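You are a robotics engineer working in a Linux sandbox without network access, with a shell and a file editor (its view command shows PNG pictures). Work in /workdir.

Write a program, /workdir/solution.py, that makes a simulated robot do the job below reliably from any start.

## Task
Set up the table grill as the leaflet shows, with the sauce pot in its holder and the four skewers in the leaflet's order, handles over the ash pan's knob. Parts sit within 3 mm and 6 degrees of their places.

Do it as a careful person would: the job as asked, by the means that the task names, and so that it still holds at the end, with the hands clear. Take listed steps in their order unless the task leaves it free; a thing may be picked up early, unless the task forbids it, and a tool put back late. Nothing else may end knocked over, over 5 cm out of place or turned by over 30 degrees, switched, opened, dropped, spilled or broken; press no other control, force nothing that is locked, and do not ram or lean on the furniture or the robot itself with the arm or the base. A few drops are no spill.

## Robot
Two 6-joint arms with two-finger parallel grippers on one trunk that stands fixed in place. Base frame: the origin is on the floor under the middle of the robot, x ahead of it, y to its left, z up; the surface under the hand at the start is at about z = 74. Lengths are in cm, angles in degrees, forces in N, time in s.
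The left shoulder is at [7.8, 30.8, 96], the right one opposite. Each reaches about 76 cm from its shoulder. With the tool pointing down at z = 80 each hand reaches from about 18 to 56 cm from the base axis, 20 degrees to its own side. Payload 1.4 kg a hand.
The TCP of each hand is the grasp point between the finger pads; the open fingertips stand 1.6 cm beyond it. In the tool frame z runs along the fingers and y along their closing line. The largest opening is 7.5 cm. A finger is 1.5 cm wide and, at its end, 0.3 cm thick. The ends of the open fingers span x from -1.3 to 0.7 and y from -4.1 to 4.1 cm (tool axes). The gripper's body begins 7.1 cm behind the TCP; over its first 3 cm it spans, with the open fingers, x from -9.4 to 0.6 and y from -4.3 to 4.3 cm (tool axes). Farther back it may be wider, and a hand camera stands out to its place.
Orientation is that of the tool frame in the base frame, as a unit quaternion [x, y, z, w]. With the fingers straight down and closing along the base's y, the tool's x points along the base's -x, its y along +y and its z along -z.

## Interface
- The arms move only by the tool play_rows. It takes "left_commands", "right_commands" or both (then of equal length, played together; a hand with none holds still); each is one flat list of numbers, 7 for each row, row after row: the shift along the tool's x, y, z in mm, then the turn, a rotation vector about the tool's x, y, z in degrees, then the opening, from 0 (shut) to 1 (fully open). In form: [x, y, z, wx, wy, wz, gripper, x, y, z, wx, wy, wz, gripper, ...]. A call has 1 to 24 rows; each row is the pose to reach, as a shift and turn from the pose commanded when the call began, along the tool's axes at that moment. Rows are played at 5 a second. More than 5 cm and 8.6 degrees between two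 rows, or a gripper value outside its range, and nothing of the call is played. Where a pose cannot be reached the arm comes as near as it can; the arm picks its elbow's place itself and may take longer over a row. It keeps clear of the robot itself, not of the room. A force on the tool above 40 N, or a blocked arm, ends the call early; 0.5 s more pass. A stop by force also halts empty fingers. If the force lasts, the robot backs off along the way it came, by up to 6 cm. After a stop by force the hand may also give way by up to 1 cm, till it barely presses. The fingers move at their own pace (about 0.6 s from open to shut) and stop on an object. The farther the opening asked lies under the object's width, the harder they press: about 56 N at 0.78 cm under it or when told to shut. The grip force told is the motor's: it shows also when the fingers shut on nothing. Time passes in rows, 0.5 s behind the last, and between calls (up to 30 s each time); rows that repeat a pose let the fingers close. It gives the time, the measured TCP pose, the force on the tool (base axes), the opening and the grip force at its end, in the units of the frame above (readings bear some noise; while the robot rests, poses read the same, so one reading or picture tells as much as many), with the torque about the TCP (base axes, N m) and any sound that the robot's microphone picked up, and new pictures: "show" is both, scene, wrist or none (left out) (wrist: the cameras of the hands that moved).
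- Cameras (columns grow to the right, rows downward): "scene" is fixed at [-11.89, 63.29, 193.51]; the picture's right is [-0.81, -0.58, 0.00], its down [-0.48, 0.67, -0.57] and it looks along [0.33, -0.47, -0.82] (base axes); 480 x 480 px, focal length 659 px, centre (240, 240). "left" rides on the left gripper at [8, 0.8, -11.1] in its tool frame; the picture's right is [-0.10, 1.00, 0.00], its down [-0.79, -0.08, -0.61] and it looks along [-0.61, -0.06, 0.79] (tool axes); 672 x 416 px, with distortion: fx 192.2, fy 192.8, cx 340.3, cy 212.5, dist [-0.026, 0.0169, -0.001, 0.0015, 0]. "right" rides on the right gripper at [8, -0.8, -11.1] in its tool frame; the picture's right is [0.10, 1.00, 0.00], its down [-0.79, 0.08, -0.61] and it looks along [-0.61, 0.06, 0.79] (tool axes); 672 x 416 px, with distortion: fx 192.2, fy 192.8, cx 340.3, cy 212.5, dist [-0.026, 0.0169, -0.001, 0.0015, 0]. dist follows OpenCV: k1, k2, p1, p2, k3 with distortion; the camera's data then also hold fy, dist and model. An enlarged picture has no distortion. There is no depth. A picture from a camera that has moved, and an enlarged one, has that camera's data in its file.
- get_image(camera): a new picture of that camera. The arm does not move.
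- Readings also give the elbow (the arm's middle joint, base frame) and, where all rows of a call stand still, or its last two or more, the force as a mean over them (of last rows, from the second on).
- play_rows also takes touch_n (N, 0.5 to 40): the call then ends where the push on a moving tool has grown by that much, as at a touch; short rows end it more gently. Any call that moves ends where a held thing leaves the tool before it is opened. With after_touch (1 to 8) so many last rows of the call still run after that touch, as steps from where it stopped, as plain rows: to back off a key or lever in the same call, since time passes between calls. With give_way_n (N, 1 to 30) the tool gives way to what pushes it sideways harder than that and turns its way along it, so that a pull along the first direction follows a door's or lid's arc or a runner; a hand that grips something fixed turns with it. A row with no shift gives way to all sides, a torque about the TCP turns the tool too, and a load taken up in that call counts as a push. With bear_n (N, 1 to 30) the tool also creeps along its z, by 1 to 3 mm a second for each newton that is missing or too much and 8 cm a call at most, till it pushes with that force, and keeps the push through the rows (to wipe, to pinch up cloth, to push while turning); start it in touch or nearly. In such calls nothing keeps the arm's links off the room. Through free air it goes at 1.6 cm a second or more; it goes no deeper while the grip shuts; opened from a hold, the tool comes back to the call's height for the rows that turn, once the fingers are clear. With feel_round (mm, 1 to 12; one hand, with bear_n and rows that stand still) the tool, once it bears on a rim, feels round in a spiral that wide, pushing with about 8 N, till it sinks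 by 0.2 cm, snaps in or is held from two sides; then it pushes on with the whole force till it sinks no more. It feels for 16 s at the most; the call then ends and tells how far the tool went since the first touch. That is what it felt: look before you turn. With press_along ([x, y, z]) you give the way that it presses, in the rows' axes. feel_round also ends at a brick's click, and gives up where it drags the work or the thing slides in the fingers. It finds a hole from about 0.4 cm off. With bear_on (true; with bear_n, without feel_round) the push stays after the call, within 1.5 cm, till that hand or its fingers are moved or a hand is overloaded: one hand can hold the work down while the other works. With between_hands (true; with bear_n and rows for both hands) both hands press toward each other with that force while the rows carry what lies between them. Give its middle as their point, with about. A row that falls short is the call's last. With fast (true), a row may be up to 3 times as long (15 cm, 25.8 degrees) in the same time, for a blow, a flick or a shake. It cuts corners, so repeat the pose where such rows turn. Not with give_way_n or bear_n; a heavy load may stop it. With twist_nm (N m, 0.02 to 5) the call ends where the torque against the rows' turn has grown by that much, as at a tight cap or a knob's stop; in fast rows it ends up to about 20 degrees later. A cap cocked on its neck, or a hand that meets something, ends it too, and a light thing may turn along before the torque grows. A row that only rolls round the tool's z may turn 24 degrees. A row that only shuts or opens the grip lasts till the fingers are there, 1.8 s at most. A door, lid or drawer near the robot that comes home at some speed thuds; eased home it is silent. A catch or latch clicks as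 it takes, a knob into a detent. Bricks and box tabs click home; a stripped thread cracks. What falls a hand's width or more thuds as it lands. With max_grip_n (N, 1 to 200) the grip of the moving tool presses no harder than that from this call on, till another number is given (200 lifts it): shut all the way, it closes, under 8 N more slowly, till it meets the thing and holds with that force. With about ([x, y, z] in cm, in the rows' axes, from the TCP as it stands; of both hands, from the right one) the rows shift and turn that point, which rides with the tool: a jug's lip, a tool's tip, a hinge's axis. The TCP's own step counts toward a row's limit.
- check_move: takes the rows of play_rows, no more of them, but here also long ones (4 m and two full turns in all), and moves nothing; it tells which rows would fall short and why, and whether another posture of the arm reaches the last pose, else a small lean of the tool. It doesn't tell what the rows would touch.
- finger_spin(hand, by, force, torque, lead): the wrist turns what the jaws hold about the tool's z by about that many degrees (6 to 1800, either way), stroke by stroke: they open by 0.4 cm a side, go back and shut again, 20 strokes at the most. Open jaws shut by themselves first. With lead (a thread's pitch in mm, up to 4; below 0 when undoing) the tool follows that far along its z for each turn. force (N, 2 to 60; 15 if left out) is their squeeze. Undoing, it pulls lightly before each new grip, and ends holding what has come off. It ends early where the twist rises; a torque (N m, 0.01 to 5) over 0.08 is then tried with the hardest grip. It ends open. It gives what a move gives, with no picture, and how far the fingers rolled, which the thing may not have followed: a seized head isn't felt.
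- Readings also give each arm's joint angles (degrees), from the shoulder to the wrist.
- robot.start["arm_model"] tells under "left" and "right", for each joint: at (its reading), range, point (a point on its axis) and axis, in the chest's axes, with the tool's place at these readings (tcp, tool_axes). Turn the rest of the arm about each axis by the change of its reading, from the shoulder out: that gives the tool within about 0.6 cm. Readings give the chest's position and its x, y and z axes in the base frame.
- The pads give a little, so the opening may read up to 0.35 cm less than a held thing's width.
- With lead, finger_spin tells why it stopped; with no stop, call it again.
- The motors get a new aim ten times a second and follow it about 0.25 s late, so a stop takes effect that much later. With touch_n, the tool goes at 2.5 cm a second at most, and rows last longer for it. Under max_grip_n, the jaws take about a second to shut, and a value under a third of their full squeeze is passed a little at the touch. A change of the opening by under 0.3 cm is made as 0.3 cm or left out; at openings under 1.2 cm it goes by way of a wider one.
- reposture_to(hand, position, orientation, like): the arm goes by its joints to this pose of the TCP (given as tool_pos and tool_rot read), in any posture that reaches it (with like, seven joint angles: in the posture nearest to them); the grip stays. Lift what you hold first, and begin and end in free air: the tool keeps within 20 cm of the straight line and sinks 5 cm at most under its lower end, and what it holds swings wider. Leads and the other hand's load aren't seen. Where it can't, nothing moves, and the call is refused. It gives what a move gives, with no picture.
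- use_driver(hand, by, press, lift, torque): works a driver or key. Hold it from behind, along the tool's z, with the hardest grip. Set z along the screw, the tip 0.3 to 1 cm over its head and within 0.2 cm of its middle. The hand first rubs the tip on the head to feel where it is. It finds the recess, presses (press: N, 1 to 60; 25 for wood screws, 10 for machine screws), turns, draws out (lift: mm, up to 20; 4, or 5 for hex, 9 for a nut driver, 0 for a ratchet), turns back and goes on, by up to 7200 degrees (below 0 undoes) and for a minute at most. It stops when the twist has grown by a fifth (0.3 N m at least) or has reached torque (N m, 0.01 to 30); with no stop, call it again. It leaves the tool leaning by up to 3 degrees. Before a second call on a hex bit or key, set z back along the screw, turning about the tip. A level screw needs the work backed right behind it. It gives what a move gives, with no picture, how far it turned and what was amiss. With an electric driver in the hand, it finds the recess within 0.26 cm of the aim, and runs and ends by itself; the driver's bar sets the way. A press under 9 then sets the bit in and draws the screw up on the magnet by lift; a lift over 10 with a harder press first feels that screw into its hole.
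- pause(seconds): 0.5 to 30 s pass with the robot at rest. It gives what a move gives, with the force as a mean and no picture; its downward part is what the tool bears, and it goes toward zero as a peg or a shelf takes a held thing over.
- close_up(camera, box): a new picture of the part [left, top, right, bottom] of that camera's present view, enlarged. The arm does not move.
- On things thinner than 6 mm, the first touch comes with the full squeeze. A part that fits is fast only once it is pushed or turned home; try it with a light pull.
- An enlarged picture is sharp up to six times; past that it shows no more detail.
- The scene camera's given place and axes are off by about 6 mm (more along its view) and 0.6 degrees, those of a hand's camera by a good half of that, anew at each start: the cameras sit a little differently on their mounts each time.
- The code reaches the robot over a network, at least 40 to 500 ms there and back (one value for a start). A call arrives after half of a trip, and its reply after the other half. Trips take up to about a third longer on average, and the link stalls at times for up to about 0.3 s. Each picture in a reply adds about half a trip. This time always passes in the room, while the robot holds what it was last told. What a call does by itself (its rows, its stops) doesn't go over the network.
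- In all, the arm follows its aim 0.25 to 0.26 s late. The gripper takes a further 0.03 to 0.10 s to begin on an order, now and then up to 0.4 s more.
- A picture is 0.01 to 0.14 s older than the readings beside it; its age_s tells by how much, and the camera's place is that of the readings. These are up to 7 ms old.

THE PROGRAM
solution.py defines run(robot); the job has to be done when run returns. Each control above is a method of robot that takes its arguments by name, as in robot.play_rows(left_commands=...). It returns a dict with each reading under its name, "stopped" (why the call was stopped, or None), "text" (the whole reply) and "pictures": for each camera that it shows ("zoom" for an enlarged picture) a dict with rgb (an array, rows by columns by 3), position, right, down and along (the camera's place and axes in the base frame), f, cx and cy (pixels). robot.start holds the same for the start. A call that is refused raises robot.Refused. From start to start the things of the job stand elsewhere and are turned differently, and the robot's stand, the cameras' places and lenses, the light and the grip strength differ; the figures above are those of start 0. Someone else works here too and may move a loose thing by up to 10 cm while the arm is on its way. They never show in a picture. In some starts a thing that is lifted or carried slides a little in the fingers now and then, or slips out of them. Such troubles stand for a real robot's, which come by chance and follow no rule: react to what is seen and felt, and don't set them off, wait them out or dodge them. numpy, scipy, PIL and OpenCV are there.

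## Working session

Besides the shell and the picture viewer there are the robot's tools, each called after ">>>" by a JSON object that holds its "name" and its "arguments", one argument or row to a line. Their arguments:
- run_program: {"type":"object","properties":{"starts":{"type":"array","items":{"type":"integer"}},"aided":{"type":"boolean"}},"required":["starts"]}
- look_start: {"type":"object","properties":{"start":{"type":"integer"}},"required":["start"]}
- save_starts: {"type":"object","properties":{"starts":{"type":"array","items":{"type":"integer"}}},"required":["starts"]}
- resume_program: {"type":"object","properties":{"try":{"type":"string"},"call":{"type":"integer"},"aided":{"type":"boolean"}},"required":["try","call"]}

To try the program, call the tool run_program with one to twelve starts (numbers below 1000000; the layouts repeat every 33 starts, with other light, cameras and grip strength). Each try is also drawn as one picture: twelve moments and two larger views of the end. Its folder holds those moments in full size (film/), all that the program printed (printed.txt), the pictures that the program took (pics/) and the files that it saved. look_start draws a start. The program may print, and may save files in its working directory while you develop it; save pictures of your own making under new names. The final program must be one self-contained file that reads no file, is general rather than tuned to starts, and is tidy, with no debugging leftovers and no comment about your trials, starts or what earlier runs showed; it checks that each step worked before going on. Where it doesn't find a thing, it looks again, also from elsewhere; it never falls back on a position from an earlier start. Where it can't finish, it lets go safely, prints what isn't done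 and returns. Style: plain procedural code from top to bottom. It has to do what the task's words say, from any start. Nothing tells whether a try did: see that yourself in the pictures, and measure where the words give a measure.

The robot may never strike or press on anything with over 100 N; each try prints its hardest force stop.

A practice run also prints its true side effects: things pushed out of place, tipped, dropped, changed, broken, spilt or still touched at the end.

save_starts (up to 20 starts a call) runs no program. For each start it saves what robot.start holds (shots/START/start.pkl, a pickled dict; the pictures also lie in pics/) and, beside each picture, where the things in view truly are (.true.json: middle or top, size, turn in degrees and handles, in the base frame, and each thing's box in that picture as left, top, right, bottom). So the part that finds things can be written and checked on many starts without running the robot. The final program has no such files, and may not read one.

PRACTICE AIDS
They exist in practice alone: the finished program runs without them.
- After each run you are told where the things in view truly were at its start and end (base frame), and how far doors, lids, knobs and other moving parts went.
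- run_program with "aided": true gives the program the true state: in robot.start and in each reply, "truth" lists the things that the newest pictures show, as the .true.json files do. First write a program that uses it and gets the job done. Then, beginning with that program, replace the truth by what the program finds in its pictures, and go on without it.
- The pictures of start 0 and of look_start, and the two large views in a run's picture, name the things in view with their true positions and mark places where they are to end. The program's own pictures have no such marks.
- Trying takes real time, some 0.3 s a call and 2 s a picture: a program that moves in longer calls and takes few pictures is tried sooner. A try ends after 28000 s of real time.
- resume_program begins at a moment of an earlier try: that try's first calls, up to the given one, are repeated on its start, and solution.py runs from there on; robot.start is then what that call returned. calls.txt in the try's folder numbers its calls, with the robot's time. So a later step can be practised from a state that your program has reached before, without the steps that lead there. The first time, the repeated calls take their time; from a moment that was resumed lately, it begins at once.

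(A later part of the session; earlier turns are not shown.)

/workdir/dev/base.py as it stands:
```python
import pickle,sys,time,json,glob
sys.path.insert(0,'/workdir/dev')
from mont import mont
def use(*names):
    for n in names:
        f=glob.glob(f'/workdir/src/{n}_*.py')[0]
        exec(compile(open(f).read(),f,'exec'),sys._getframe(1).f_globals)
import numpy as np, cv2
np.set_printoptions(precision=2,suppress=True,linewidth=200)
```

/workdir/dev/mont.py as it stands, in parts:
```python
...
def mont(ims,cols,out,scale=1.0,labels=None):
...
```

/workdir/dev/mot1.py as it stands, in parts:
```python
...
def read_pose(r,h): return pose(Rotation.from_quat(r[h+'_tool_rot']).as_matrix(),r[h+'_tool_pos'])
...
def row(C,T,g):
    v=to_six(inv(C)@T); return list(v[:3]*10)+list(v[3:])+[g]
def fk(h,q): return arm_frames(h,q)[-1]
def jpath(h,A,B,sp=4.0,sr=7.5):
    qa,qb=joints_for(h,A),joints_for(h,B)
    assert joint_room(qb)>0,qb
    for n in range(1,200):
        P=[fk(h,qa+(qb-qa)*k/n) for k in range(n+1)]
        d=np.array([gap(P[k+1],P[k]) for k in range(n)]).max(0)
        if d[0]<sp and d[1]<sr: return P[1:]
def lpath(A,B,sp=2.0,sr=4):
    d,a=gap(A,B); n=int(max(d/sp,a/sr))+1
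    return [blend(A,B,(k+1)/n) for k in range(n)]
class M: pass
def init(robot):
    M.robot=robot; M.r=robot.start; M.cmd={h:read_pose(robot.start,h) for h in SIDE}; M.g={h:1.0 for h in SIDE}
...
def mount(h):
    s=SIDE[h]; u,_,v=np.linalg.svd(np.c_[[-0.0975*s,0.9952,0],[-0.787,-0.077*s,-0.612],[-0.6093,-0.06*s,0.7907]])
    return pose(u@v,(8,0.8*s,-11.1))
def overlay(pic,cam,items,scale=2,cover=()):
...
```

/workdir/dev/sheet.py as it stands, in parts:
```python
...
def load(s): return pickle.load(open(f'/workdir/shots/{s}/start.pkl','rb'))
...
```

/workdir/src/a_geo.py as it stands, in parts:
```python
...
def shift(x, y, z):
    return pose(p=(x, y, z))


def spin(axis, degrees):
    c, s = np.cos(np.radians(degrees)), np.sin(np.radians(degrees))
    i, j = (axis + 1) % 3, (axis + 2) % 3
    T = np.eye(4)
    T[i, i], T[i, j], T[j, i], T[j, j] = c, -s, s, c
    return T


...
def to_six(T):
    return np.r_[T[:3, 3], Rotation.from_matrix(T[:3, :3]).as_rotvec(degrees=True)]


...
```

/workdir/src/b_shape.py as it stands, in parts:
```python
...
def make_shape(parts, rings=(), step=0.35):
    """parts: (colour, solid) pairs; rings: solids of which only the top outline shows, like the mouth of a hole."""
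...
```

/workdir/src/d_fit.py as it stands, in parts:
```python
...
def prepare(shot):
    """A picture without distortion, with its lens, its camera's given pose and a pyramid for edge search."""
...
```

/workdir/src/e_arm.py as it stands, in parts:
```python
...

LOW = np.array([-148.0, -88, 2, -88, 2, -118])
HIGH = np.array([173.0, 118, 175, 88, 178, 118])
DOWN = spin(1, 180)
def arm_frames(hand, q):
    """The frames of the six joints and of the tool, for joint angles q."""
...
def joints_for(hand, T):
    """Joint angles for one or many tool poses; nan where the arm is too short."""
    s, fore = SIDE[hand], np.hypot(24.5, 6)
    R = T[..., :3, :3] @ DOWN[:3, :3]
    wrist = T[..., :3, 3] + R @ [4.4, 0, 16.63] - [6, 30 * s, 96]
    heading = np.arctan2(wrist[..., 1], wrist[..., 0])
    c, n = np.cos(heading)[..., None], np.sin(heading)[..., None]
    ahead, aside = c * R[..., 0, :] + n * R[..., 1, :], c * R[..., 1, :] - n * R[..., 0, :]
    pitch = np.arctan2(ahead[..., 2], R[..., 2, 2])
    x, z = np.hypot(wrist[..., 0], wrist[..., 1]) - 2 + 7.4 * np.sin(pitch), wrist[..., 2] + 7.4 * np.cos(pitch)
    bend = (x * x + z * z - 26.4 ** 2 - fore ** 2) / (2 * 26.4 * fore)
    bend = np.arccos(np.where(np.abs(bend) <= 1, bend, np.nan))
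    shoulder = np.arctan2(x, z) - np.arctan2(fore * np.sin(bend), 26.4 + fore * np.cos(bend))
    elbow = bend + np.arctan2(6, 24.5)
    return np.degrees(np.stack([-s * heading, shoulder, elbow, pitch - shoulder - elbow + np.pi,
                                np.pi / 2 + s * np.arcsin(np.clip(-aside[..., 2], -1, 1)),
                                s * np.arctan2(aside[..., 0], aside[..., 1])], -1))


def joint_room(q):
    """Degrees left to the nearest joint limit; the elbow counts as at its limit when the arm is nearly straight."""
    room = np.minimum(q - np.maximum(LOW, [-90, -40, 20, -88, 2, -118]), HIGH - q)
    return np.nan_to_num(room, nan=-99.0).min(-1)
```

View /workdir/view/a.png

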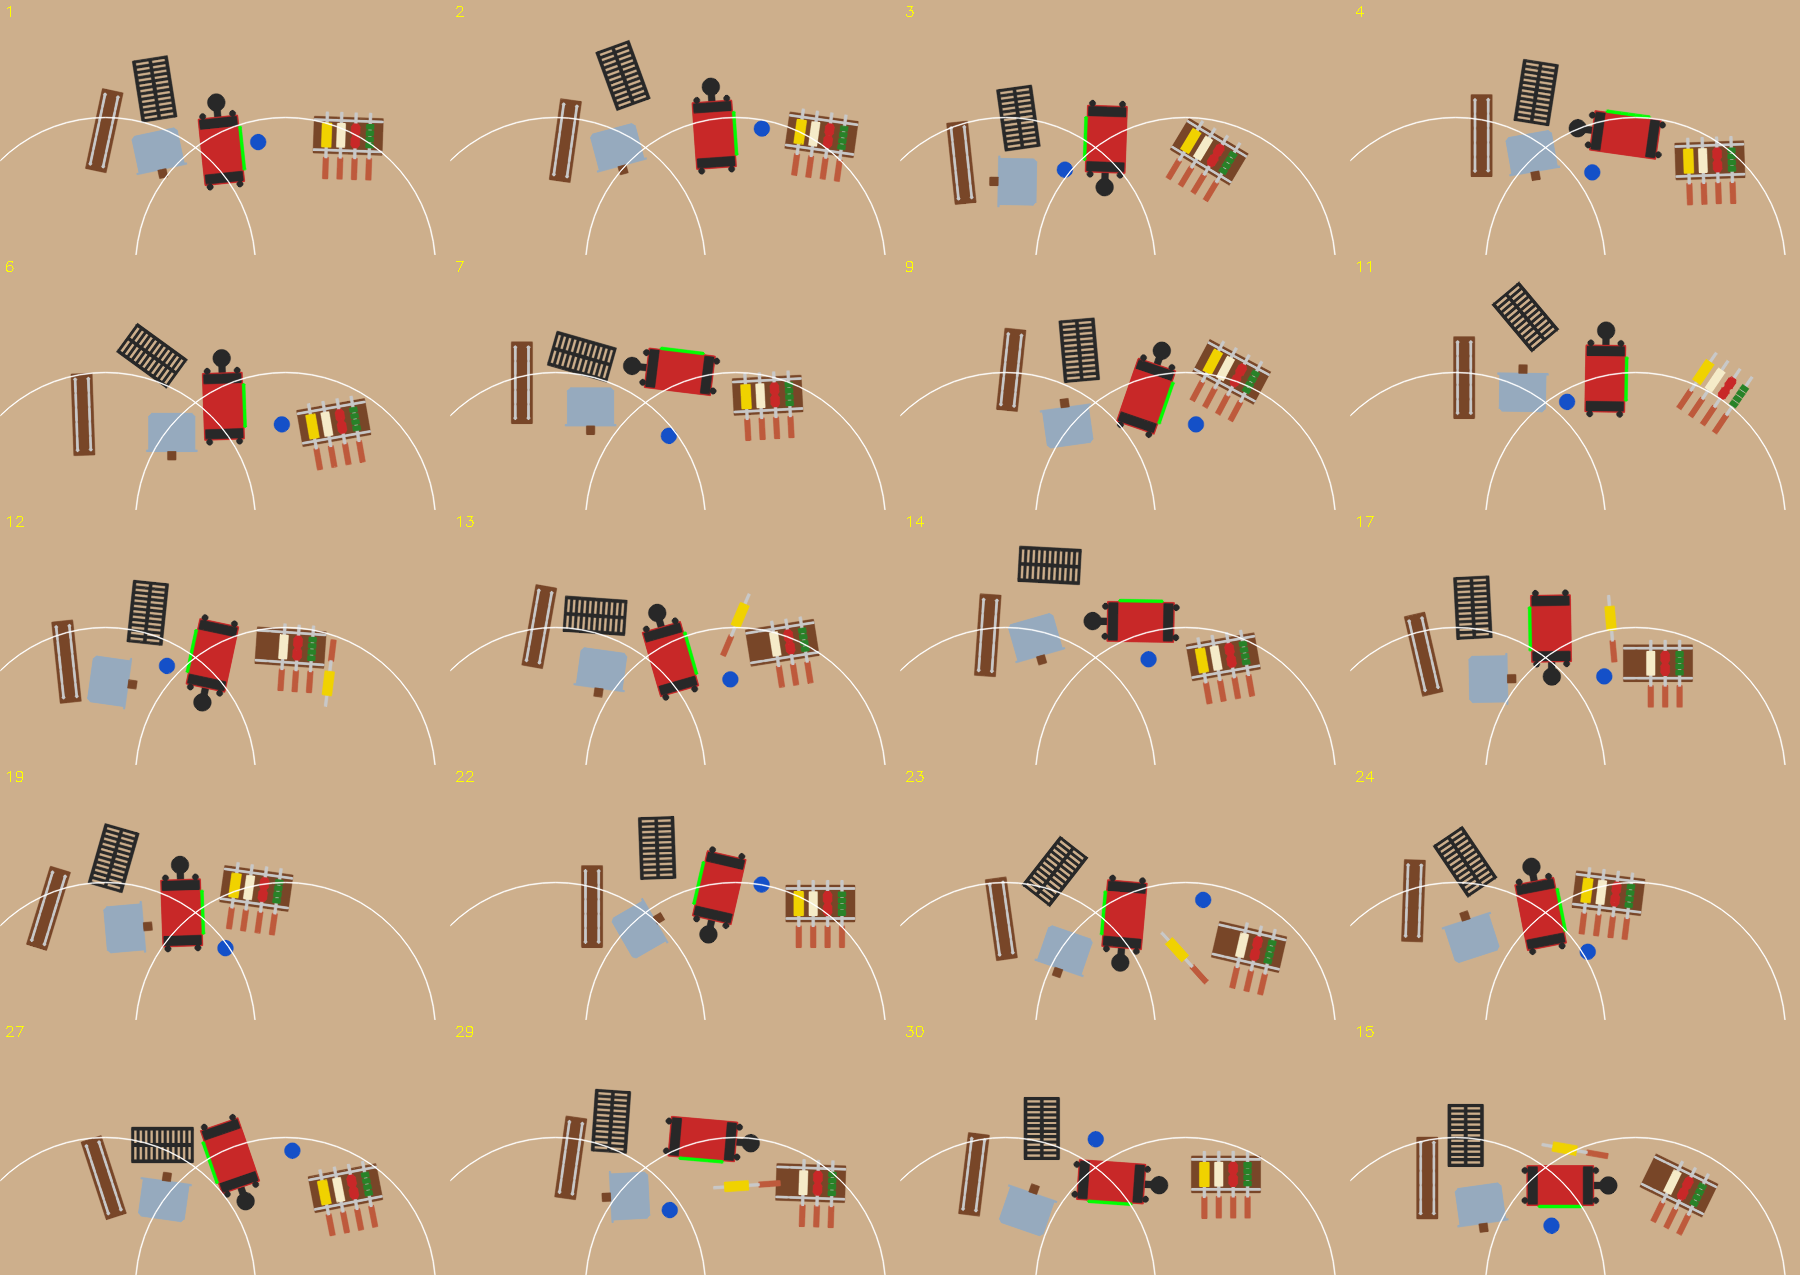

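```bash
cd /workdir && python3 - <<'EOF'
import re
p='src/e_arm.py'; t=open(p).read()
t=t.replace('''    """Joint angles for one or many tool poses; nan where the arm is too short."""''','''    """Joint angles for one or many tool poses; the elbow comes out straight where the arm is too short."""''')
t=t.replace('''    bend = np.arccos(np.where(np.abs(bend) <= 1, bend, np.nan))
''','''    bend = np.arccos(np.clip(bend, -1, 0.997))
''')
t=t[:t.index('def joint_room')]+'''def joint_room(q):
    """Degrees left to the nearest joint limit."""
    return np.minimum(q - LOW, HIGH - q).min(-1)


def tool_at(hand, q):
    return arm_frames(hand, q)[-1]


def aimed(hand, p, tilt=0.0, roll=0.0):
    """The tool at p, leaning away from its shoulder by tilt and rolled about its fingers."""
    heading = np.degrees(np.arctan2(p[1] - 30 * SIDE[hand], p[0] - 6))
    return shift(*p) @ spin(2, heading) @ spin(1, -tilt) @ spin(2, roll) @ DOWN
'''
t=t.replace("LOW = np.array([-148.0, -88, 2, -88, 2, -118])\nHIGH = np.array([173.0, 118, 175, 88, 178, 118])","LOW = np.array([-90.0, -60, 20, -88, 2, -118])\nHIGH = np.array([110.0, 118, 175, 88, 178, 118])")
open(p,'w').write(t)
EOF
cat > solution.py <<'EOF'
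import sys; sys.path.insert(0,'/workdir/dev')
from mot1 import *
D=np.array([1,1,-1,-1,1,1.])
def both(P,**kw):
    n=max(len(p) for p in P.values())
    P={h:[P[h][min(i,len(P[h])-1)] for i in range(n)] for h in P}
    for i in range(0,n,24):
        M.r=M.robot.play_rows(**{h+'_commands':[float(x) for T in P[h][i:i+24] for x in row(M.cmd[h],T,M.g[h])] for h in P},**kw)
        for h in P: M.cmd[h]=P[h][i:i+24][-1]
    return M.r
def run(robot):
    init(robot); log={'start':{k:v for k,v in robot.start.items() if k not in('pictures',)},'views':[]}
    for k,(p,tilt) in enumerate([((27,30,103),8),((40,16,108),38)]):
        T={h:aimed(h,np.array(p)*[1,SIDE[h],1],tilt) for h in SIDE}
        both({h:jpath(h,M.cmd[h],T[h]) for h in SIDE})
        q={h:joints_for(h,T[h]) for h in SIDE}; res=[]
        for a in (3,0,-3,0):
            both({h:lpath(M.cmd[h],fk(h,q[h]+a*D),0.7,1)+[fk(h,q[h]+a*D)]*2 for h in SIDE}); res.append([(joints_for(h,read_pose(M.r,h))-q[h]-a*D)*D for h in SIDE])
        res=np.array(res); print(((res[1]+res[2]-res[0]-res[3])/4).ravel())
        r=robot.pause(seconds=0.5)
        for h in SIDE:
            full=robot.get_image(camera=h)
            if k==0 and h=='left': log['keys']=(list(full),full['text'],r['text'])
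            pics=[robot.close_up(camera=h,box=b)['pictures']['zoom'] for b in ([0,0,336,208],[336,0,672,208],[230,160,450,296])]
            log['views'].append((h,{k:v for k,v in r.items() if k!='truth'},full['pictures'][h],pics,full.get('truth')))
    log['scene']=robot.get_image(camera='scene')
    pickle.dump(log,open('log.pkl','wb'))
EOF
cd dev && python3 -c "
from mot1 import *
for p,t in [((27,30,103),8),((40,16,108),38)]: print(joints_for('left',aimed('left',p,t)),(aimed('left',p,t)@mount('left'))[:3,3])"
```

```text
[ -0.   -10.08 101.45  80.64  90.     0.  ] [ 17.53  30.8  112.88]
[22.38 -1.55 88.6  54.95 90.    0.  ] [ 28.16  21.74 111.82]
```

```bash
cd /workdir && sed -i 's/((40,16,108),38)/((42,16,114),36)/' solution.py && cd dev && python3 -c "
from mot1 import *
for p,t in [((42,16,114),36)]: print(joints_for('left',aimed('left',p,t)),(aimed('left',p,t)@mount('left'))[:3,3])"
```

```text
[21.25 11.3  58.37 74.33 90.   -0.  ] [ 30.18  21.46 118.28]
```

>>> {"name": "run_program", "arguments": {
  "starts": [1,3,5,9,11,12,13,14,15,19,20,23],
  "aided": true
}}

```text
start 1: the program ran to its end; ended at 27 s after 29 calls; force stops 0; side effects: none; picture: runs/012_start1/film.png
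truly, at the start (base frame, cm): table grill middle [48.1, -8.3, 78.6], turned 6.0 degrees; ash pan middle [43.5, 12.2, 75.4], turned -78.0 degrees; fire grate middle [65.5, 13.6, 75.6], turned -171.0 degrees; notched rail middle [52.1, 32.6, 77.4], turned -12.0 degrees; notched rail middle [51.2, 28.3, 77.4], turned -12.0 degrees; sausage skewer middle [46.4, -53.2, 77.3], turned -92.0 degrees; maize skewer middle [46.7, -43.6, 77.3], turned -92.0 degrees; pepper skewer middle [46.3, -58.0, 77.3], turned -92.0 degrees; cheese skewer middle [46.6, -48.4, 77.3], turned -92.0 degrees; sauce pot middle [47.8, -20.9, 76.2], turned -95.0 degrees; rail stand middle [51.6, 30.4, 75.0], turned -102.0 degrees; skewer rest middle [49.9, -50.9, 76.3], turned -92.0 degrees
truly, at the end (base frame, cm): table grill middle [48.1, -8.3, 78.6], turned 6.0 degrees; ash pan middle [43.5, 12.2, 75.4], turned -78.0 degrees; fire grate middle [65.5, 13.6, 75.6], turned -171.0 degrees; notched rail middle [52.1, 32.6, 77.4], turned -12.0 degrees; notched rail middle [51.2, 28.3, 77.4], turned -12.0 degrees; sausage skewer middle [46.4, -53.2, 77.3], turned -92.0 degrees; maize skewer middle [46.7, -43.6, 77.3], turned -92.0 degrees; pepper skewer middle [46.3, -58.0, 77.3], turned -92.0 degrees; cheese skewer middle [46.6, -48.4, 77.3], turned -92.0 degrees; sauce pot middle [47.8, -20.9, 76.2], turned -95.0 degrees; rail stand middle [51.6, 30.4, 75.0], turned -102.0 degrees
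[0.46 0.63 0.92 0.63 0.68 0.6  0.19 0.48 0.7  0.68 0.51 0.49]
[0.4  0.95 0.84 0.78 0.66 0.57 0.45 0.9  0.76 0.89 0.62 0.74]

start 3: the program ran to its end; ended at 29 s after 29 calls; force stops 0; side effects: none; picture: runs/012_start3/film.png
truly, at the start (base frame, cm): table grill middle [45.7, -3.5, 78.6], turned 178.0 degrees; ash pan middle [34.6, 27.5, 75.4], turned 179.0 degrees; fire grate middle [55.8, 25.7, 75.6], turned 8.0 degrees; notched rail middle [40.7, 46.9, 77.4], turned 6.0 degrees; notched rail middle [41.1, 42.5, 77.4], turned 6.0 degrees; sausage skewer middle [40.4, -38.3, 77.3], turned -121.0 degrees; maize skewer middle [45.2, -30.0, 77.3], turned -121.0 degrees; pepper skewer middle [37.9, -42.4, 77.3], turned -121.0 degrees; cheese skewer middle [42.8, -34.1, 77.3], turned -121.0 degrees; sauce pot middle [38.6, 10.2, 76.2], turned 7.0 degrees; rail stand middle [40.9, 44.7, 75.0], turned -84.0 degrees; skewer rest middle [44.6, -37.9, 76.3], turned -121.0 degrees
truly, at the end (base frame, cm): table grill middle [45.7, -3.5, 78.6], turned 178.0 degrees; ash pan middle [34.6, 27.5, 75.4], turned 179.0 degrees; fire grate middle [55.8, 25.7, 75.6], turned 8.0 degrees; notched rail middle [40.7, 46.9, 77.4], turned 6.0 degrees; notched rail middle [41.1, 42.5, 77.4], turned 6.0 degrees; sausage skewer middle [40.4, -38.3, 77.3], turned -121.0 degrees; maize skewer middle [45.2, -30.0, 77.3], turned -121.0 degrees; pepper skewer middle [37.9, -42.4, 77.3], turned -121.0 degrees; cheese skewer middle [42.8, -34.1, 77.3], turned -121.0 degrees; sauce pot middle [38.6, 10.2, 76.2], turned 7.0 degrees; skewer rest middle [44.6, -37.9, 76.3], turned -121.0 degrees
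[0.47 0.66 0.76 0.78 0.71 0.73 0.19 0.55 0.8  0.61 0.5  0.34]
[0.34 1.03 0.76 0.92 0.65 0.71 0.36 0.75 0.43 1.15 0.58 0.54]

start 5: the program ran to its end; ended at 22 s after 29 calls; force stops 0; side effects: none; picture: runs/012_start5/film.png
truly, at the start (base frame, cm): table grill middle [43.3, -11.4, 78.6], turned -92.0 degrees; ash pan middle [39.9, 16.4, 75.4], turned -96.0 degrees; fire grate middle [62.8, 14.6, 75.6], turned -168.0 degrees; notched rail middle [41.8, 34.4, 77.4], turned -7.0 degrees; notched rail middle [41.2, 30.0, 77.4], turned -7.0 degrees; sausage skewer middle [40.5, -49.4, 77.3], turned -72.0 degrees; maize skewer middle [37.5, -40.3, 77.3], turned -72.0 degrees; pepper skewer middle [42.0, -54.0, 77.3], turned -72.0 degrees; cheese skewer middle [39.0, -44.8, 77.3], turned -72.0 degrees; sauce pot middle [30.0, -12.1, 76.2], turned -90.0 degrees; rail stand middle [41.5, 32.2, 75.0], turned -97.0 degrees; skewer rest middle [43.0, -46.0, 76.3], turned -72.0 degrees; leaflet middle [66.3, -40.8, 87.3], turned -94.0 degrees
truly, at the end (base frame, cm): table grill middle [43.3, -11.4, 78.6], turned -92.0 degrees; ash pan middle [39.9, 16.4, 75.4], turned -96.0 degrees; fire grate middle [62.8, 14.6, 75.6], turned -168.0 degrees; notched rail middle [41.8, 34.4, 77.4], turned -7.0 degrees; notched rail middle [41.2, 30.0, 77.4], turned -7.0 degrees; sausage skewer middle [40.5, -49.4, 77.3], turned -72.0 degrees; maize skewer middle [37.5, -40.3, 77.3], turned -72.0 degrees; pepper skewer middle [42.0, -54.0, 77.3], turned -72.0 degrees; cheese skewer middle [39.0, -44.8, 77.3], turned -72.0 degrees; sauce pot middle [30.0, -12.1, 76.2], turned -90.0 degrees; rail stand middle [41.5, 32.2, 75.0], turned -97.0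 degrees
[0.46 0.73 0.96 0.83 0.59 0.52 0.38 0.72 0.95 0.74 0.54 0.7 ]
[0.47 0.95 0.86 1.03 0.6  0.46 0.38 0.95 0.8  0.99 0.64 0.61]

start 9: the program ran to its end; ended at 29 s after 29 calls; force stops 0; side effects: none; picture: runs/012_start9/film.png
truly, at the start (base frame, cm): table grill middle [51.0, -17.9, 78.6], turned -19.0 degrees; ash pan middle [39.5, 9.4, 75.4], turned 98.0 degrees; fire grate middle [63.4, 5.4, 75.6], turned 5.0 degrees; notched rail middle [57.1, 30.3, 77.4], turned -6.0 degrees; notched rail middle [56.6, 25.9, 77.4], turned -6.0 degrees; sausage skewer middle [52.0, -46.0, 77.3], turned -118.0 degrees; maize skewer middle [56.5, -37.5, 77.3], turned -118.0 degrees; pepper skewer middle [49.8, -50.2, 77.3], turned -118.0 degrees; cheese skewer middle [54.3, -41.7, 77.3], turned -118.0 degrees; sauce pot middle [38.7, -33.5, 76.2], turned 99.0 degrees; rail stand middle [56.9, 28.1, 75.0], turned -96.0 degrees; skewer rest middle [56.2, -45.4, 76.3], turned -118.0 degrees
truly, at the end (base frame, cm): table grill middle [51.0, -17.9, 78.6], turned -19.0 degrees; ash pan middle [39.5, 9.4, 75.4], turned 98.0 degrees; fire grate middle [63.4, 5.4, 75.6], turned 5.0 degrees; notched rail middle [57.1, 30.3, 77.4], turned -6.0 degrees; notched rail middle [56.6, 25.9, 77.4], turned -6.0 degrees; sausage skewer middle [52.0, -46.0, 77.3], turned -118.0 degrees; maize skewer middle [56.5, -37.5, 77.3], turned -118.0 degrees; pepper skewer middle [49.8, -50.2, 77.3], turned -118.0 degrees; cheese skewer middle [54.3, -41.7, 77.3], turned -118.0 degrees; sauce pot middle [38.7, -33.5, 76.2], turned 99.0 degrees; rail stand middle [56.9, 28.1, 75.0], turned -96.0 degrees
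[0.37 0.72 1.09 0.58 0.68 0.66 0.35 0.72 0.89 0.79 0.52 0.59]
[0.36 0.99 0.92 0.72 0.61 0.64 0.4  1.11 1.   0.9  0.56 0.6 ]

start 11: the program ran to its end; ended at 24 s after 29 calls; force stops 0; side effects: none; picture: runs/012_start11/film.png
truly, at the start (base frame, cm): table grill middle [57.0, -20.0, 78.6], turned -1.0 degrees; ash pan middle [50.8, 7.6, 75.4], turned 89.0 degrees; fire grate middle [74.5, 6.7, 75.6], turned 40.0 degrees; notched rail middle [54.3, 29.3, 77.4], turned 0.0 degrees; notched rail middle [54.3, 24.9, 77.4], turned 0.0 degrees; sausage skewer middle [47.9, -58.6, 77.3], turned -124.0 degrees; maize skewer middle [53.3, -50.7, 77.3], turned -124.0 degrees; pepper skewer middle [45.2, -62.6, 77.3], turned -124.0 degrees; cheese skewer middle [50.6, -54.6, 77.3], turned -124.0 degrees; sauce pot middle [46.2, -7.2, 76.2], turned 2.0 degrees; rail stand middle [54.3, 27.1, 75.0], turned -90.0 degrees
truly, at the end (base frame, cm): table grill middle [57.0, -20.0, 78.6], turned -1.0 degrees; ash pan middle [50.8, 7.6, 75.4], turned 89.0 degrees; fire grate middle [74.5, 6.7, 75.6], turned 40.0 degrees; notched rail middle [54.3, 29.3, 77.4], turned 0.0 degrees; notched rail middle [54.3, 24.9, 77.4], turned 0.0 degrees; sausage skewer middle [47.9, -58.6, 77.3], turned -124.0 degrees; maize skewer middle [53.3, -50.7, 77.3], turned -124.0 degrees; pepper skewer middle [45.2, -62.6, 77.3], turned -124.0 degrees; cheese skewer middle [50.6, -54.6, 77.3], turned -124.0 degrees; sauce pot middle [46.2, -7.2, 76.2], turned 2.0 degrees; rail stand middle [54.3, 27.1, 75.0], turned -90.0 degrees
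[0.47 0.65 0.94 0.66 0.65 0.61 0.41 0.63 0.92 0.75 0.82 0.68]
[0.53 0.92 0.93 0.93 0.81 0.66 0.3  0.91 0.68 1.   0.71 0.57]

start 12: the program ran to its end; ended at 32 s after 29 calls; force stops 0; side effects: none; picture: runs/012_start12/film.png
truly, at the start (base frame, cm): table grill middle [43.7, -5.0, 78.6], turned 168.0 degrees; ash pan middle [37.9, 27.3, 75.4], turned -8.0 degrees; fire grate middle [60.9, 15.9, 75.6], turned -6.0 degrees; notched rail middle [44.4, 45.2, 77.4], turned 6.0 degrees; notched rail middle [44.8, 40.8, 77.4], turned 6.0 degrees; sausage skewer middle [45.7, -33.8, 77.3], turned -94.0 degrees; maize skewer middle [40.8, -44.7, 75.4], turned 83.0 degrees; pepper skewer middle [45.4, -38.6, 77.3], turned -94.0 degrees; cheese skewer middle [46.1, -29.1, 77.3], turned -94.0 degrees; sauce pot middle [43.2, 9.5, 76.2], turned 85.0 degrees; rail stand middle [44.6, 43.0, 75.0], turned -84.0 degrees; skewer rest middle [49.3, -31.7, 76.3], turned -94.0 degrees
truly, at the end (base frame, cm): table grill middle [43.7, -5.0, 78.6], turned 168.0 degrees; ash pan middle [37.9, 27.3, 75.4], turned -8.0 degrees; fire grate middle [60.9, 15.9, 75.6], turned -6.0 degrees; notched rail middle [44.4, 45.2, 77.4], turned 6.0 degrees; notched rail middle [44.8, 40.8, 77.4], turned 6.0 degrees; sausage skewer middle [45.7, -33.8, 77.3], turned -94.0 degrees; maize skewer middle [40.8, -44.7, 75.4], turned 83.0 degrees; pepper skewer middle [45.4, -38.6, 77.3], turned -94.0 degrees; cheese skewer middle [46.1, -29.1, 77.3], turned -94.0 degrees; sauce pot middle [43.2, 9.5, 76.2], turned 85.0 degrees; skewer rest middle [49.3, -31.7, 76.3], turned -94.0 degrees
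[0.5  0.69 0.9  0.68 0.62 0.44 0.26 0.67 0.87 0.88 0.69 0.57]
[0.44 0.82 0.69 1.07 0.59 0.46 0.36 1.04 0.85 1.15 0.58 0.5 ]

start 13: the program ran to its end; ended at 29 s after 29 calls; force stops 0; side effects: none; picture: runs/012_start13/film.png
truly, at the start (base frame, cm): table grill middle [48.4, -7.5, 78.6], turned 16.0 degrees; ash pan middle [40.6, 14.8, 75.4], turned -98.0 degrees; fire grate middle [59.9, 16.8, 75.6], turned -94.0 degrees; notched rail middle [56.7, 37.6, 77.4], turned -10.0 degrees; notched rail middle [55.9, 33.3, 77.4], turned -10.0 degrees; sausage skewer middle [47.8, -48.5, 77.3], turned -81.0 degrees; maize skewer middle [56.9, -30.2, 75.4], turned -113.0 degrees; pepper skewer middle [48.5, -53.3, 77.3], turned -81.0 degrees; cheese skewer middle [47.1, -43.8, 77.3], turned -81.0 degrees; sauce pot middle [38.7, -28.3, 76.2], turned 178.0 degrees; skewer rest middle [50.9, -45.6, 76.3], turned -81.0 degrees; rail stand middle [56.3, 35.4, 75.0], turned -100.0 degrees
truly, at the end (base frame, cm): table grill middle [48.4, -7.5, 78.6], turned 16.0 degrees; ash pan middle [40.6, 14.8, 75.4], turned -98.0 degrees; fire grate middle [59.9, 16.8, 75.6], turned -94.0 degrees; notched rail middle [56.7, 37.6, 77.4], turned -10.0 degrees; notched rail middle [55.9, 33.3, 77.4], turned -10.0 degrees; sausage skewer middle [47.8, -48.5, 77.3], turned -81.0 degrees; maize skewer middle [56.9, -30.2, 75.4], turned -113.0 degrees; pepper skewer middle [48.5, -53.3, 77.3], turned -81.0 degrees; cheese skewer middle [47.1, -43.8, 77.3], turned -81.0 degrees; sauce pot middle [38.7, -28.3, 76.2], turned 178.0 degrees
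[0.37 0.76 0.96 0.61 0.56 0.57 0.34 0.56 0.87 0.76 0.59 0.66]
[0.41 1.06 0.96 0.78 0.59 0.63 0.37 0.81 0.79 0.96 0.56 0.62]

start 14: the program ran to its end; ended at 24 s after 29 calls; force stops 0; side effects: none; picture: runs/012_start14/film.png
truly, at the start (base frame, cm): table grill middle [57.9, -12.0, 78.6], turned 89.0 degrees; ash pan middle [51.3, 19.7, 75.4], turned -74.0 degrees; fire grate middle [76.7, 15.3, 75.6], turned 87.0 degrees; notched rail middle [53.5, 38.1, 77.4], turned -4.0 degrees; notched rail middle [53.2, 33.7, 77.4], turned -4.0 degrees; sausage skewer middle [43.3, -45.6, 77.3], turned -80.0 degrees; maize skewer middle [41.6, -36.1, 77.3], turned -80.0 degrees; pepper skewer middle [44.1, -50.3, 77.3], turned -80.0 degrees; cheese skewer middle [42.4, -40.8, 77.3], turned -80.0 degrees; sauce pot middle [45.4, -17.7, 76.2], turned -29.0 degrees; skewer rest middle [46.2, -42.6, 76.3], turned -80.0 degrees; rail stand middle [53.4, 35.9, 75.0], turned -94.0 degrees
truly, at the end (base frame, cm): table grill middle [57.9, -12.0, 78.6], turned 89.0 degrees; ash pan middle [51.3, 19.7, 75.4], turned -74.0 degrees; fire grate middle [76.7, 15.3, 75.6], turned 87.0 degrees; notched rail middle [53.5, 38.1, 77.4], turned -4.0 degrees; notched rail middle [53.2, 33.7, 77.4], turned -4.0 degrees; sausage skewer middle [43.3, -45.6, 77.3], turned -80.0 degrees; maize skewer middle [41.6, -36.1, 77.3], turned -80.0 degrees; pepper skewer middle [44.1, -50.3, 77.3], turned -80.0 degrees; cheese skewer middle [42.4, -40.8, 77.3], turned -80.0 degrees; sauce pot middle [45.4, -17.7, 76.2], turned -29.0 degrees
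[0.31 0.5  0.8  0.74 0.59 0.75 0.35 0.79 1.02 0.72 0.59 0.67]
[0.36 0.82 0.64 1.18 0.74 0.67 0.34 0.83 0.69 1.2  0.56 0.54]

start 15: the program ran to its end; ended at 26 s after 29 calls; force stops 0; side effects: none; picture: runs/012_start15/film.png
truly, at the start (base frame, cm): table grill middle [40.0, -8.0, 78.6], turned -90.0 degrees; ash pan middle [32.2, 21.5, 75.4], turned -82.0 degrees; fire grate middle [56.7, 26.6, 75.6], turned 180.0 degrees; notched rail middle [42.5, 41.6, 77.4], turned 0.0 degrees; notched rail middle [42.5, 37.2, 77.4], turned 0.0 degrees; sausage skewer middle [35.9, -45.1, 77.3], turned -116.0 degrees; maize skewer middle [51.7, -9.8, 75.4], turned -10.0 degrees; pepper skewer middle [33.8, -49.4, 77.3], turned -116.0 degrees; cheese skewer middle [38.0, -40.8, 77.3], turned -116.0 degrees; sauce pot middle [26.6, -2.0, 76.2], turned 32.0 degrees; rail stand middle [42.5, 39.4, 75.0], turned -90.0 degrees; skewer rest middle [40.0, -44.5, 76.3], turned -116.0 degrees; leaflet middle [69.2, -28.9, 87.3], turned -85.0 degrees
truly, at the end (base frame, cm): table grill middle [40.0, -8.0, 78.6], turned -90.0 degrees; ash pan middle [32.2, 21.5, 75.4], turned -82.0 degrees; fire grate middle [56.7, 26.6, 75.6], turned 180.0 degrees; notched rail middle [42.5, 41.6, 77.4], turned 0.0 degrees; notched rail middle [42.5, 37.2, 77.4], turned 0.0 degrees; sausage skewer middle [35.9, -45.1, 77.3], turned -116.0 degrees; maize skewer middle [51.7, -9.8, 75.4], turned -10.0 degrees; pepper skewer middle [33.8, -49.4, 77.3], turned -116.0 degrees; cheese skewer middle [38.0, -40.8, 77.3], turned -116.0 degrees; sauce pot middle [26.6, -2.0, 76.2], turned 32.0 degrees; leaflet middle [69.2, -28.9, 87.3], turned -85.0 degrees
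[0.5  0.6  0.77 0.78 0.66 0.7  0.41 0.6  0.75 0.86 0.6  0.44]
[0.42 0.92 0.66 1.1  0.62 0.71 0.43 1.17 0.97 0.88 0.61 0.46]

start 19: the program ran to its end; ended at 27 s after 29 calls; force stops 0; side effects: none; picture: runs/012_start19/film.png
truly, at the start (base frame, cm): table grill middle [48.9, 4.7, 78.6], turned 2.0 degrees; ash pan middle [40.8, 22.2, 75.4], turned 5.0 degrees; fire grate middle [64.1, 27.3, 75.6], turned -16.0 degrees; notched rail middle [48.1, 51.1, 77.4], turned -17.0 degrees; notched rail middle [46.7, 46.9, 77.4], turned -17.0 degrees; sausage skewer middle [50.2, -22.2, 77.3], turned -98.0 degrees; maize skewer middle [51.6, -12.7, 77.3], turned -98.0 degrees; pepper skewer middle [49.6, -27.0, 77.3], turned -98.0 degrees; cheese skewer middle [50.9, -17.4, 77.3], turned -98.0 degrees; sauce pot middle [34.1, -10.0, 76.2], turned -155.0 degrees; rail stand middle [47.4, 49.0, 75.0], turned -107.0 degrees; skewer rest middle [54.0, -20.3, 76.3], turned -98.0 degrees
truly, at the end (base frame, cm): table grill middle [48.9, 4.7, 78.6], turned 2.0 degrees; ash pan middle [40.8, 22.2, 75.4], turned 5.0 degrees; fire grate middle [64.1, 27.3, 75.6], turned -16.0 degrees; notched rail middle [48.1, 51.1, 77.4], turned -17.0 degrees; notched rail middle [46.7, 46.9, 77.4], turned -17.0 degrees; sausage skewer middle [50.2, -22.2, 77.3], turned -98.0 degrees; maize skewer middle [51.6, -12.7, 77.3], turned -98.0 degrees; pepper skewer middle [49.6, -27.0, 77.3], turned -98.0 degrees; cheese skewer middle [50.9, -17.4, 77.3], turned -98.0 degrees; sauce pot middle [34.1, -10.0, 76.2], turned -155.0 degrees; skewer rest middle [54.0, -20.3, 76.3], turned -98.0 degrees
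[0.43 0.63 0.74 0.73 0.71 0.71 0.4  0.58 0.73 0.9  0.64 0.52]
[0.36 0.91 0.67 1.05 0.67 0.66 0.41 0.61 0.38 1.19 0.78 0.58]

start 20: the program ran to its end; ended at 28 s after 29 calls; force stops 0; side effects: none; picture: runs/012_start20/film.png
truly, at the start (base frame, cm): table grill middle [46.9, -33.2, 78.6], turned -80.0 degrees; ash pan middle [38.9, -4.0, 75.4], turned 91.0 degrees; fire grate middle [59.1, -4.1, 75.6], turned -97.0 degrees; notched rail middle [55.1, 16.1, 77.4], turned 6.0 degrees; notched rail middle [55.6, 11.7, 77.4], turned 6.0 degrees; sausage skewer middle [34.1, -66.9, 77.3], turned -85.0 degrees; maize skewer middle [33.2, -57.3, 77.3], turned -85.0 degrees; pepper skewer middle [34.6, -71.6, 77.3], turned -85.0 degrees; cheese skewer middle [33.7, -62.1, 77.3], turned -85.0 degrees; sauce pot middle [30.8, -42.1, 76.2], turned 153.0 degrees; skewer rest middle [37.3, -64.1, 76.3], turned -85.0 degrees; rail stand middle [55.3, 13.9, 75.0], turned -84.0 degrees
truly, at the end (base frame, cm): table grill middle [46.9, -33.2, 78.6], turned -80.0 degrees; ash pan middle [38.9, -4.0, 75.4], turned 91.0 degrees; fire grate middle [59.1, -4.1, 75.6], turned -97.0 degrees; notched rail middle [55.1, 16.1, 77.4], turned 6.0 degrees; notched rail middle [55.6, 11.7, 77.4], turned 6.0 degrees; sausage skewer middle [34.1, -66.9, 77.3], turned -85.0 degrees; maize skewer middle [33.2, -57.3, 77.3], turned -85.0 degrees; pepper skewer middle [34.6, -71.6, 77.3], turned -85.0 degrees; cheese skewer middle [33.7, -62.1, 77.3], turned -85.0 degrees; sauce pot middle [30.8, -42.1, 76.2], turned 153.0 degrees; rail stand middle [55.3, 13.9, 75.0], turned -84.0 degrees
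[0.43 0.73 0.95 0.68 0.73 0.59 0.51 0.65 0.83 0.69 0.57 0.6 ]
[0.29 0.96 0.78 1.   0.53 0.46 0.48 0.69 0.62 1.09 0.66 0.56]

start 23: the program ran to its end; ended at 27 s after 29 calls; force stops 0; side effects: none; picture: runs/012_start23/film.png
truly, at the start (base frame, cm): table grill middle [42.2, -9.4, 78.6], turned 175.0 degrees; ash pan middle [32.0, 10.6, 75.4], turned -109.0 degrees; fire grate middle [59.7, 13.5, 75.6], turned -38.0 degrees; notched rail middle [43.6, 33.6, 77.4], turned 8.0 degrees; notched rail middle [44.3, 29.2, 77.4], turned 8.0 degrees; sausage skewer middle [30.6, -52.8, 77.3], turned -103.0 degrees; maize skewer middle [31.0, -29.5, 75.4], turned -48.0 degrees; pepper skewer middle [29.5, -57.4, 77.3], turned -103.0 degrees; cheese skewer middle [31.7, -48.1, 77.3], turned -103.0 degrees; sauce pot middle [50.2, -35.9, 76.2], turned -6.0 degrees; rail stand middle [43.9, 31.4, 75.0], turned -82.0 degrees; skewer rest middle [34.5, -51.2, 76.3], turned -103.0 degrees
truly, at the end (base frame, cm): table grill middle [42.2, -9.4, 78.6], turned 175.0 degrees; ash pan middle [32.0, 10.6, 75.4], turned -109.0 degrees; fire grate middle [59.7, 13.5, 75.6], turned -38.0 degrees; notched rail middle [43.6, 33.6, 77.4], turned 8.0 degrees; notched rail middle [44.3, 29.2, 77.4], turned 8.0 degrees; sausage skewer middle [30.6, -52.8, 77.3], turned -103.0 degrees; maize skewer middle [31.0, -29.5, 75.4], turned -48.0 degrees; pepper skewer middle [29.5, -57.4, 77.3], turned -103.0 degrees; cheese skewer middle [31.7, -48.1, 77.3], turned -103.0 degrees; sauce pot middle [50.2, -35.9, 76.2], turned -6.0 degrees; rail stand middle [43.9, 31.4, 75.0], turned -82.0 degrees
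[0.57 0.55 0.62 0.91 0.7  0.82 0.4  0.59 0.85 0.66 0.68 0.71]
[0.21 1.02 0.87 0.83 0.44 0.66 0.26 1.23 1.08 0.59 0.57 0.56]
```

```bash
cd /workdir/dev && cat > v5.py <<'EOF'
from mot1 import *
L=pickle.load(open('/workdir/runs/012_start13/log.pkl','rb'))
print(L['keys']); 
h,r,full,pics,tr=L['views'][0]
print({k:v for k,v in full.items() if k!='rgb'}); print({k:v for k,v in pics[0].items() if k!='rgb'})
print(to_six(inv(read_pose(r,h))@prepare(full)['given']),to_six(mount(h)))
ims=[]
for s in (13,20):
    L=pickle.load(open(f'/workdir/runs/012_start{s}/log.pkl','rb'))
    for h,r,full,pics,tr in L['views']: ims.append(full['rgb'][::-1,::-1,::-1])
mont(ims,2,'/workdir/view/a.png',1)
EOF
python3 v5.py
```

```text
(['stopped', 'text', 'taken', 'truth', 'pictures'], 'taken', 't: 10.9\nleft_tool_pos: [26.38, 30.1, 102.76]\nleft_tool_rot: [0.001, 0.998, -0.005, 0.063]\nleft_force: [-4.0, 1.3, -3.4]\nleft_mean force: [-4.39, 1.59, -4.49]\nleft_ft_torque: [-0.05, 0.08, -0.06]\nleft_opening: 7.49\nleft_gripper_force: 0.1\nleft_joint angles: [-0.7, -10.7, 0.0, 102.5, 81.1, 89.3, -0.9]\nleft_elbow: [3.09, 30.0, 121.89]\nright_tool_pos: [26.34, -30.01, 102.72]\nright_tool_rot: [-0.003, 0.998, 0.005, 0.057]\nright_force: [-4.0, -2.5, -2.9]\nright_mean force: [-3.76, -1.17, -3.79]\nright_ft_torque: [0.03, 0.09, 0.04]\nright_opening: 7.49\nright_gripper_force: 0.0\nright_joint angles: [-0.3, -10.4, 0.0, 102.4, 81.3, 89.4, -0.6]\nright_elbow: [3.29, -30.0, 122.01]\nchest position: [-0.0, -0.01, 95.98]\nchest axes: [[1.0, 0.0, 0.0], [0.0, 1.0, 0.0], [0.0, 0.0, 1.0]]')
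{'position': array([ 17.05,  31.04, 112.89]), 'right': array([0.1 , 0.99, 0.  ]), 'down': array([ 0.7 , -0.07,  0.71]), 'along': array([ 0.7 , -0.07, -0.71]), 'f': 192.2, 'cx': 340.3, 'cy': 212.5, 'fy': 192.8, 'dist': array([-0.03,  0.02, -0.  ,  0.  ,  0.  ]), 'model': 'radial', 'age_s': 0.121}
{'position': array([ 17.05,  31.04, 112.89]), 'right': array([0.1 , 0.99, 0.  ]), 'down': array([ 0.7 , -0.07,  0.71]), 'along': array([ 0.7 , -0.07, -0.71]), 'f': 383.0, 'cx': 662.0, 'cy': 423.4, 'age_s': 0.105}
[  7.98   0.82 -11.23 -28.34 -31.41  91.81] [  8.     0.8  -11.1  -28.44 -31.38  91.77]
```

View /workdir/view/a.png

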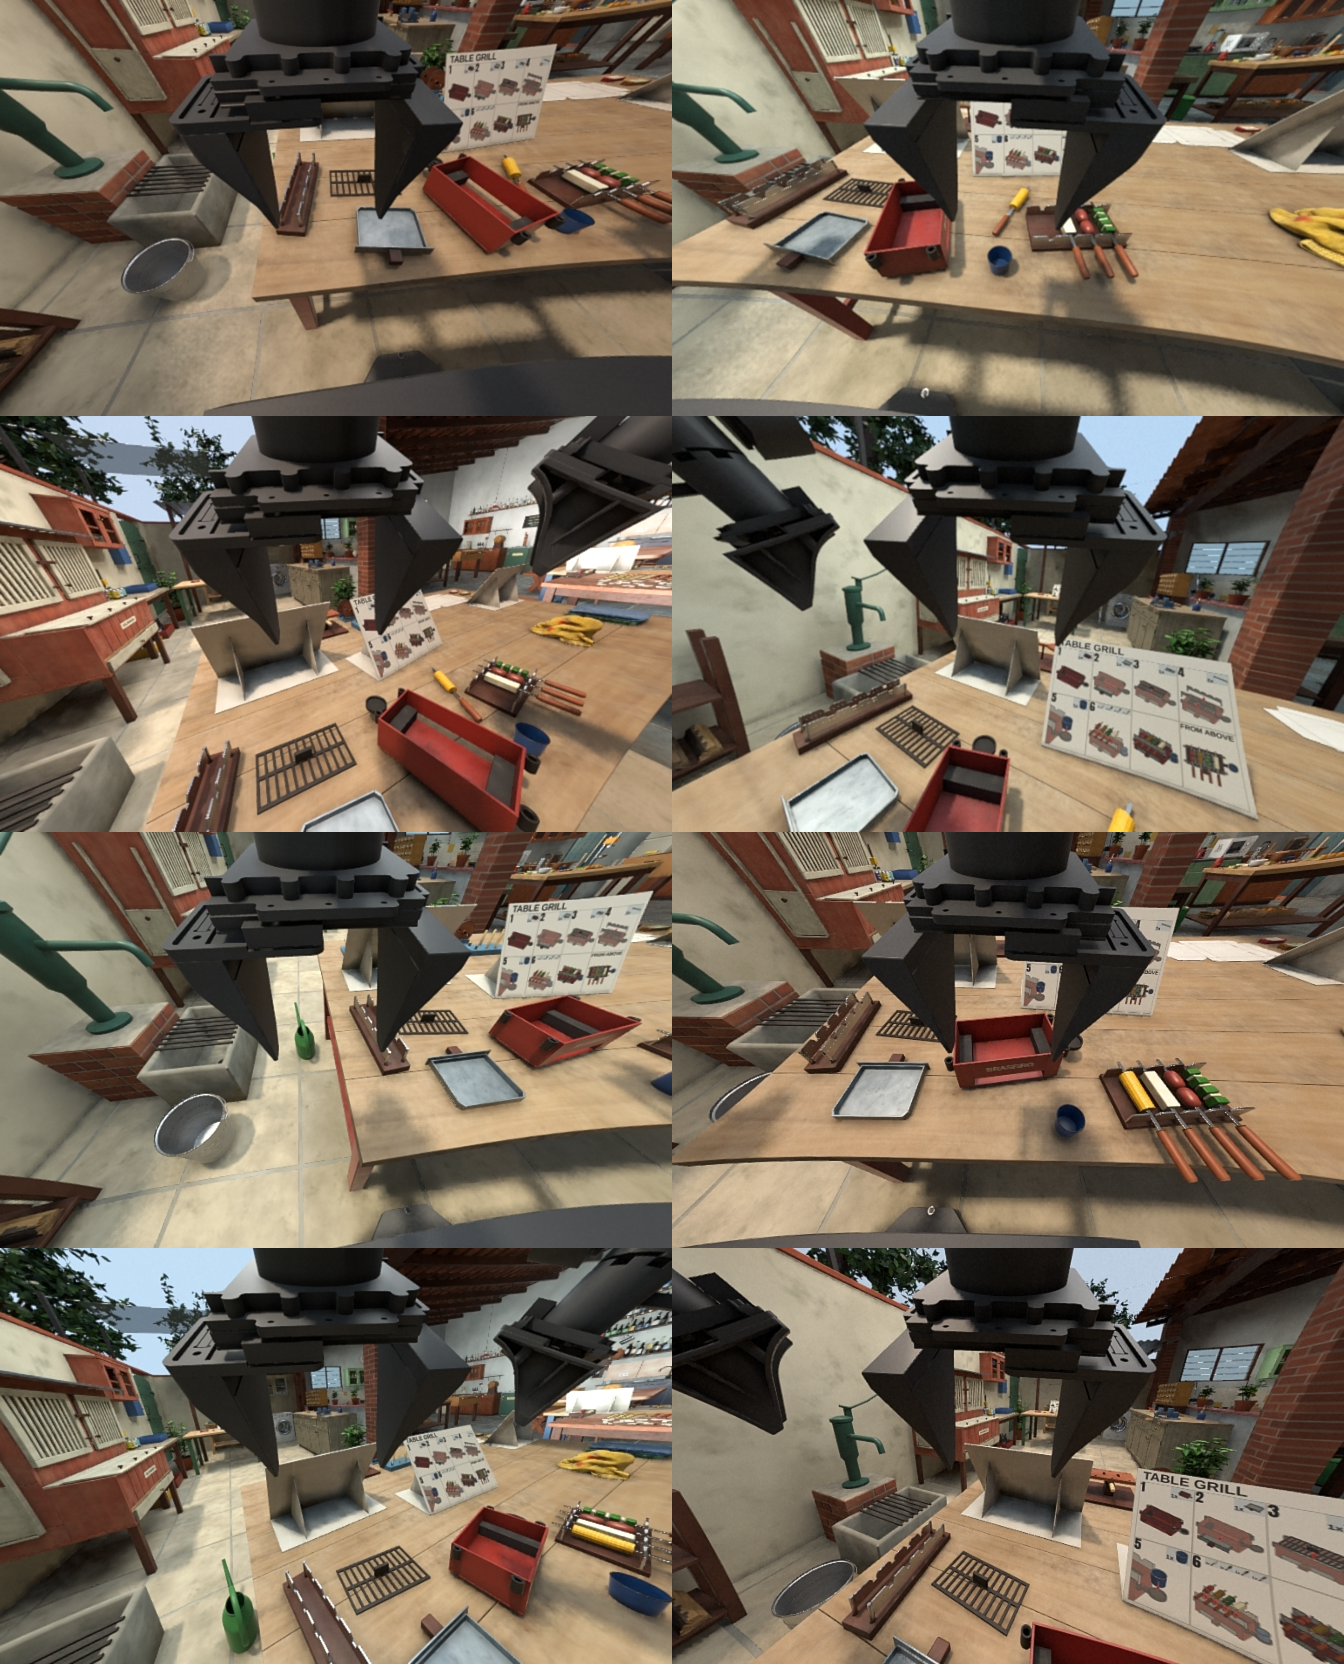

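```bash
cd /workdir/dev && cat > v6.py <<'EOF'
from mot1 import *
def finger_solids(o):
    cuts=[(1.55,-0.5,0.3),(-1,-2.75,0.6),(-2.5,-3.9,1.0),(-5.8,-7.5,2.3)]
    out=[]
    for s in(-1,1):
        rings=[[(0.7,s*o/2,z),(back,s*o/2,z),(back,s*(o/2+t*0.6),z),(0.7,s*(o/2+t),z)] for z,back,t in cuts]
        out+=[np.array(rings[i:i+2]) for i in range(3)]
    return out
sh=make_shape([('black',x) for x in finger_solids(7.49)])
ims=[]
for s in (13,20,5):
    L=pickle.load(open(f'/workdir/runs/012_start{s}/log.pkl','rb'))
    for h,r,full,pics,tr in L['views'][:2]:
        p=prepare(pics[2]); p['rgb']=np.clip((p['rgb']/255.)**0.6*255,0,255).astype(np.uint8)
        ims.append(overlay(p,mount(h),[(sh,np.eye(4))],1))
mont(ims,2,'/workdir/view/a.png',1)
EOF
python3 v6.py
```

```text
(no output)
```

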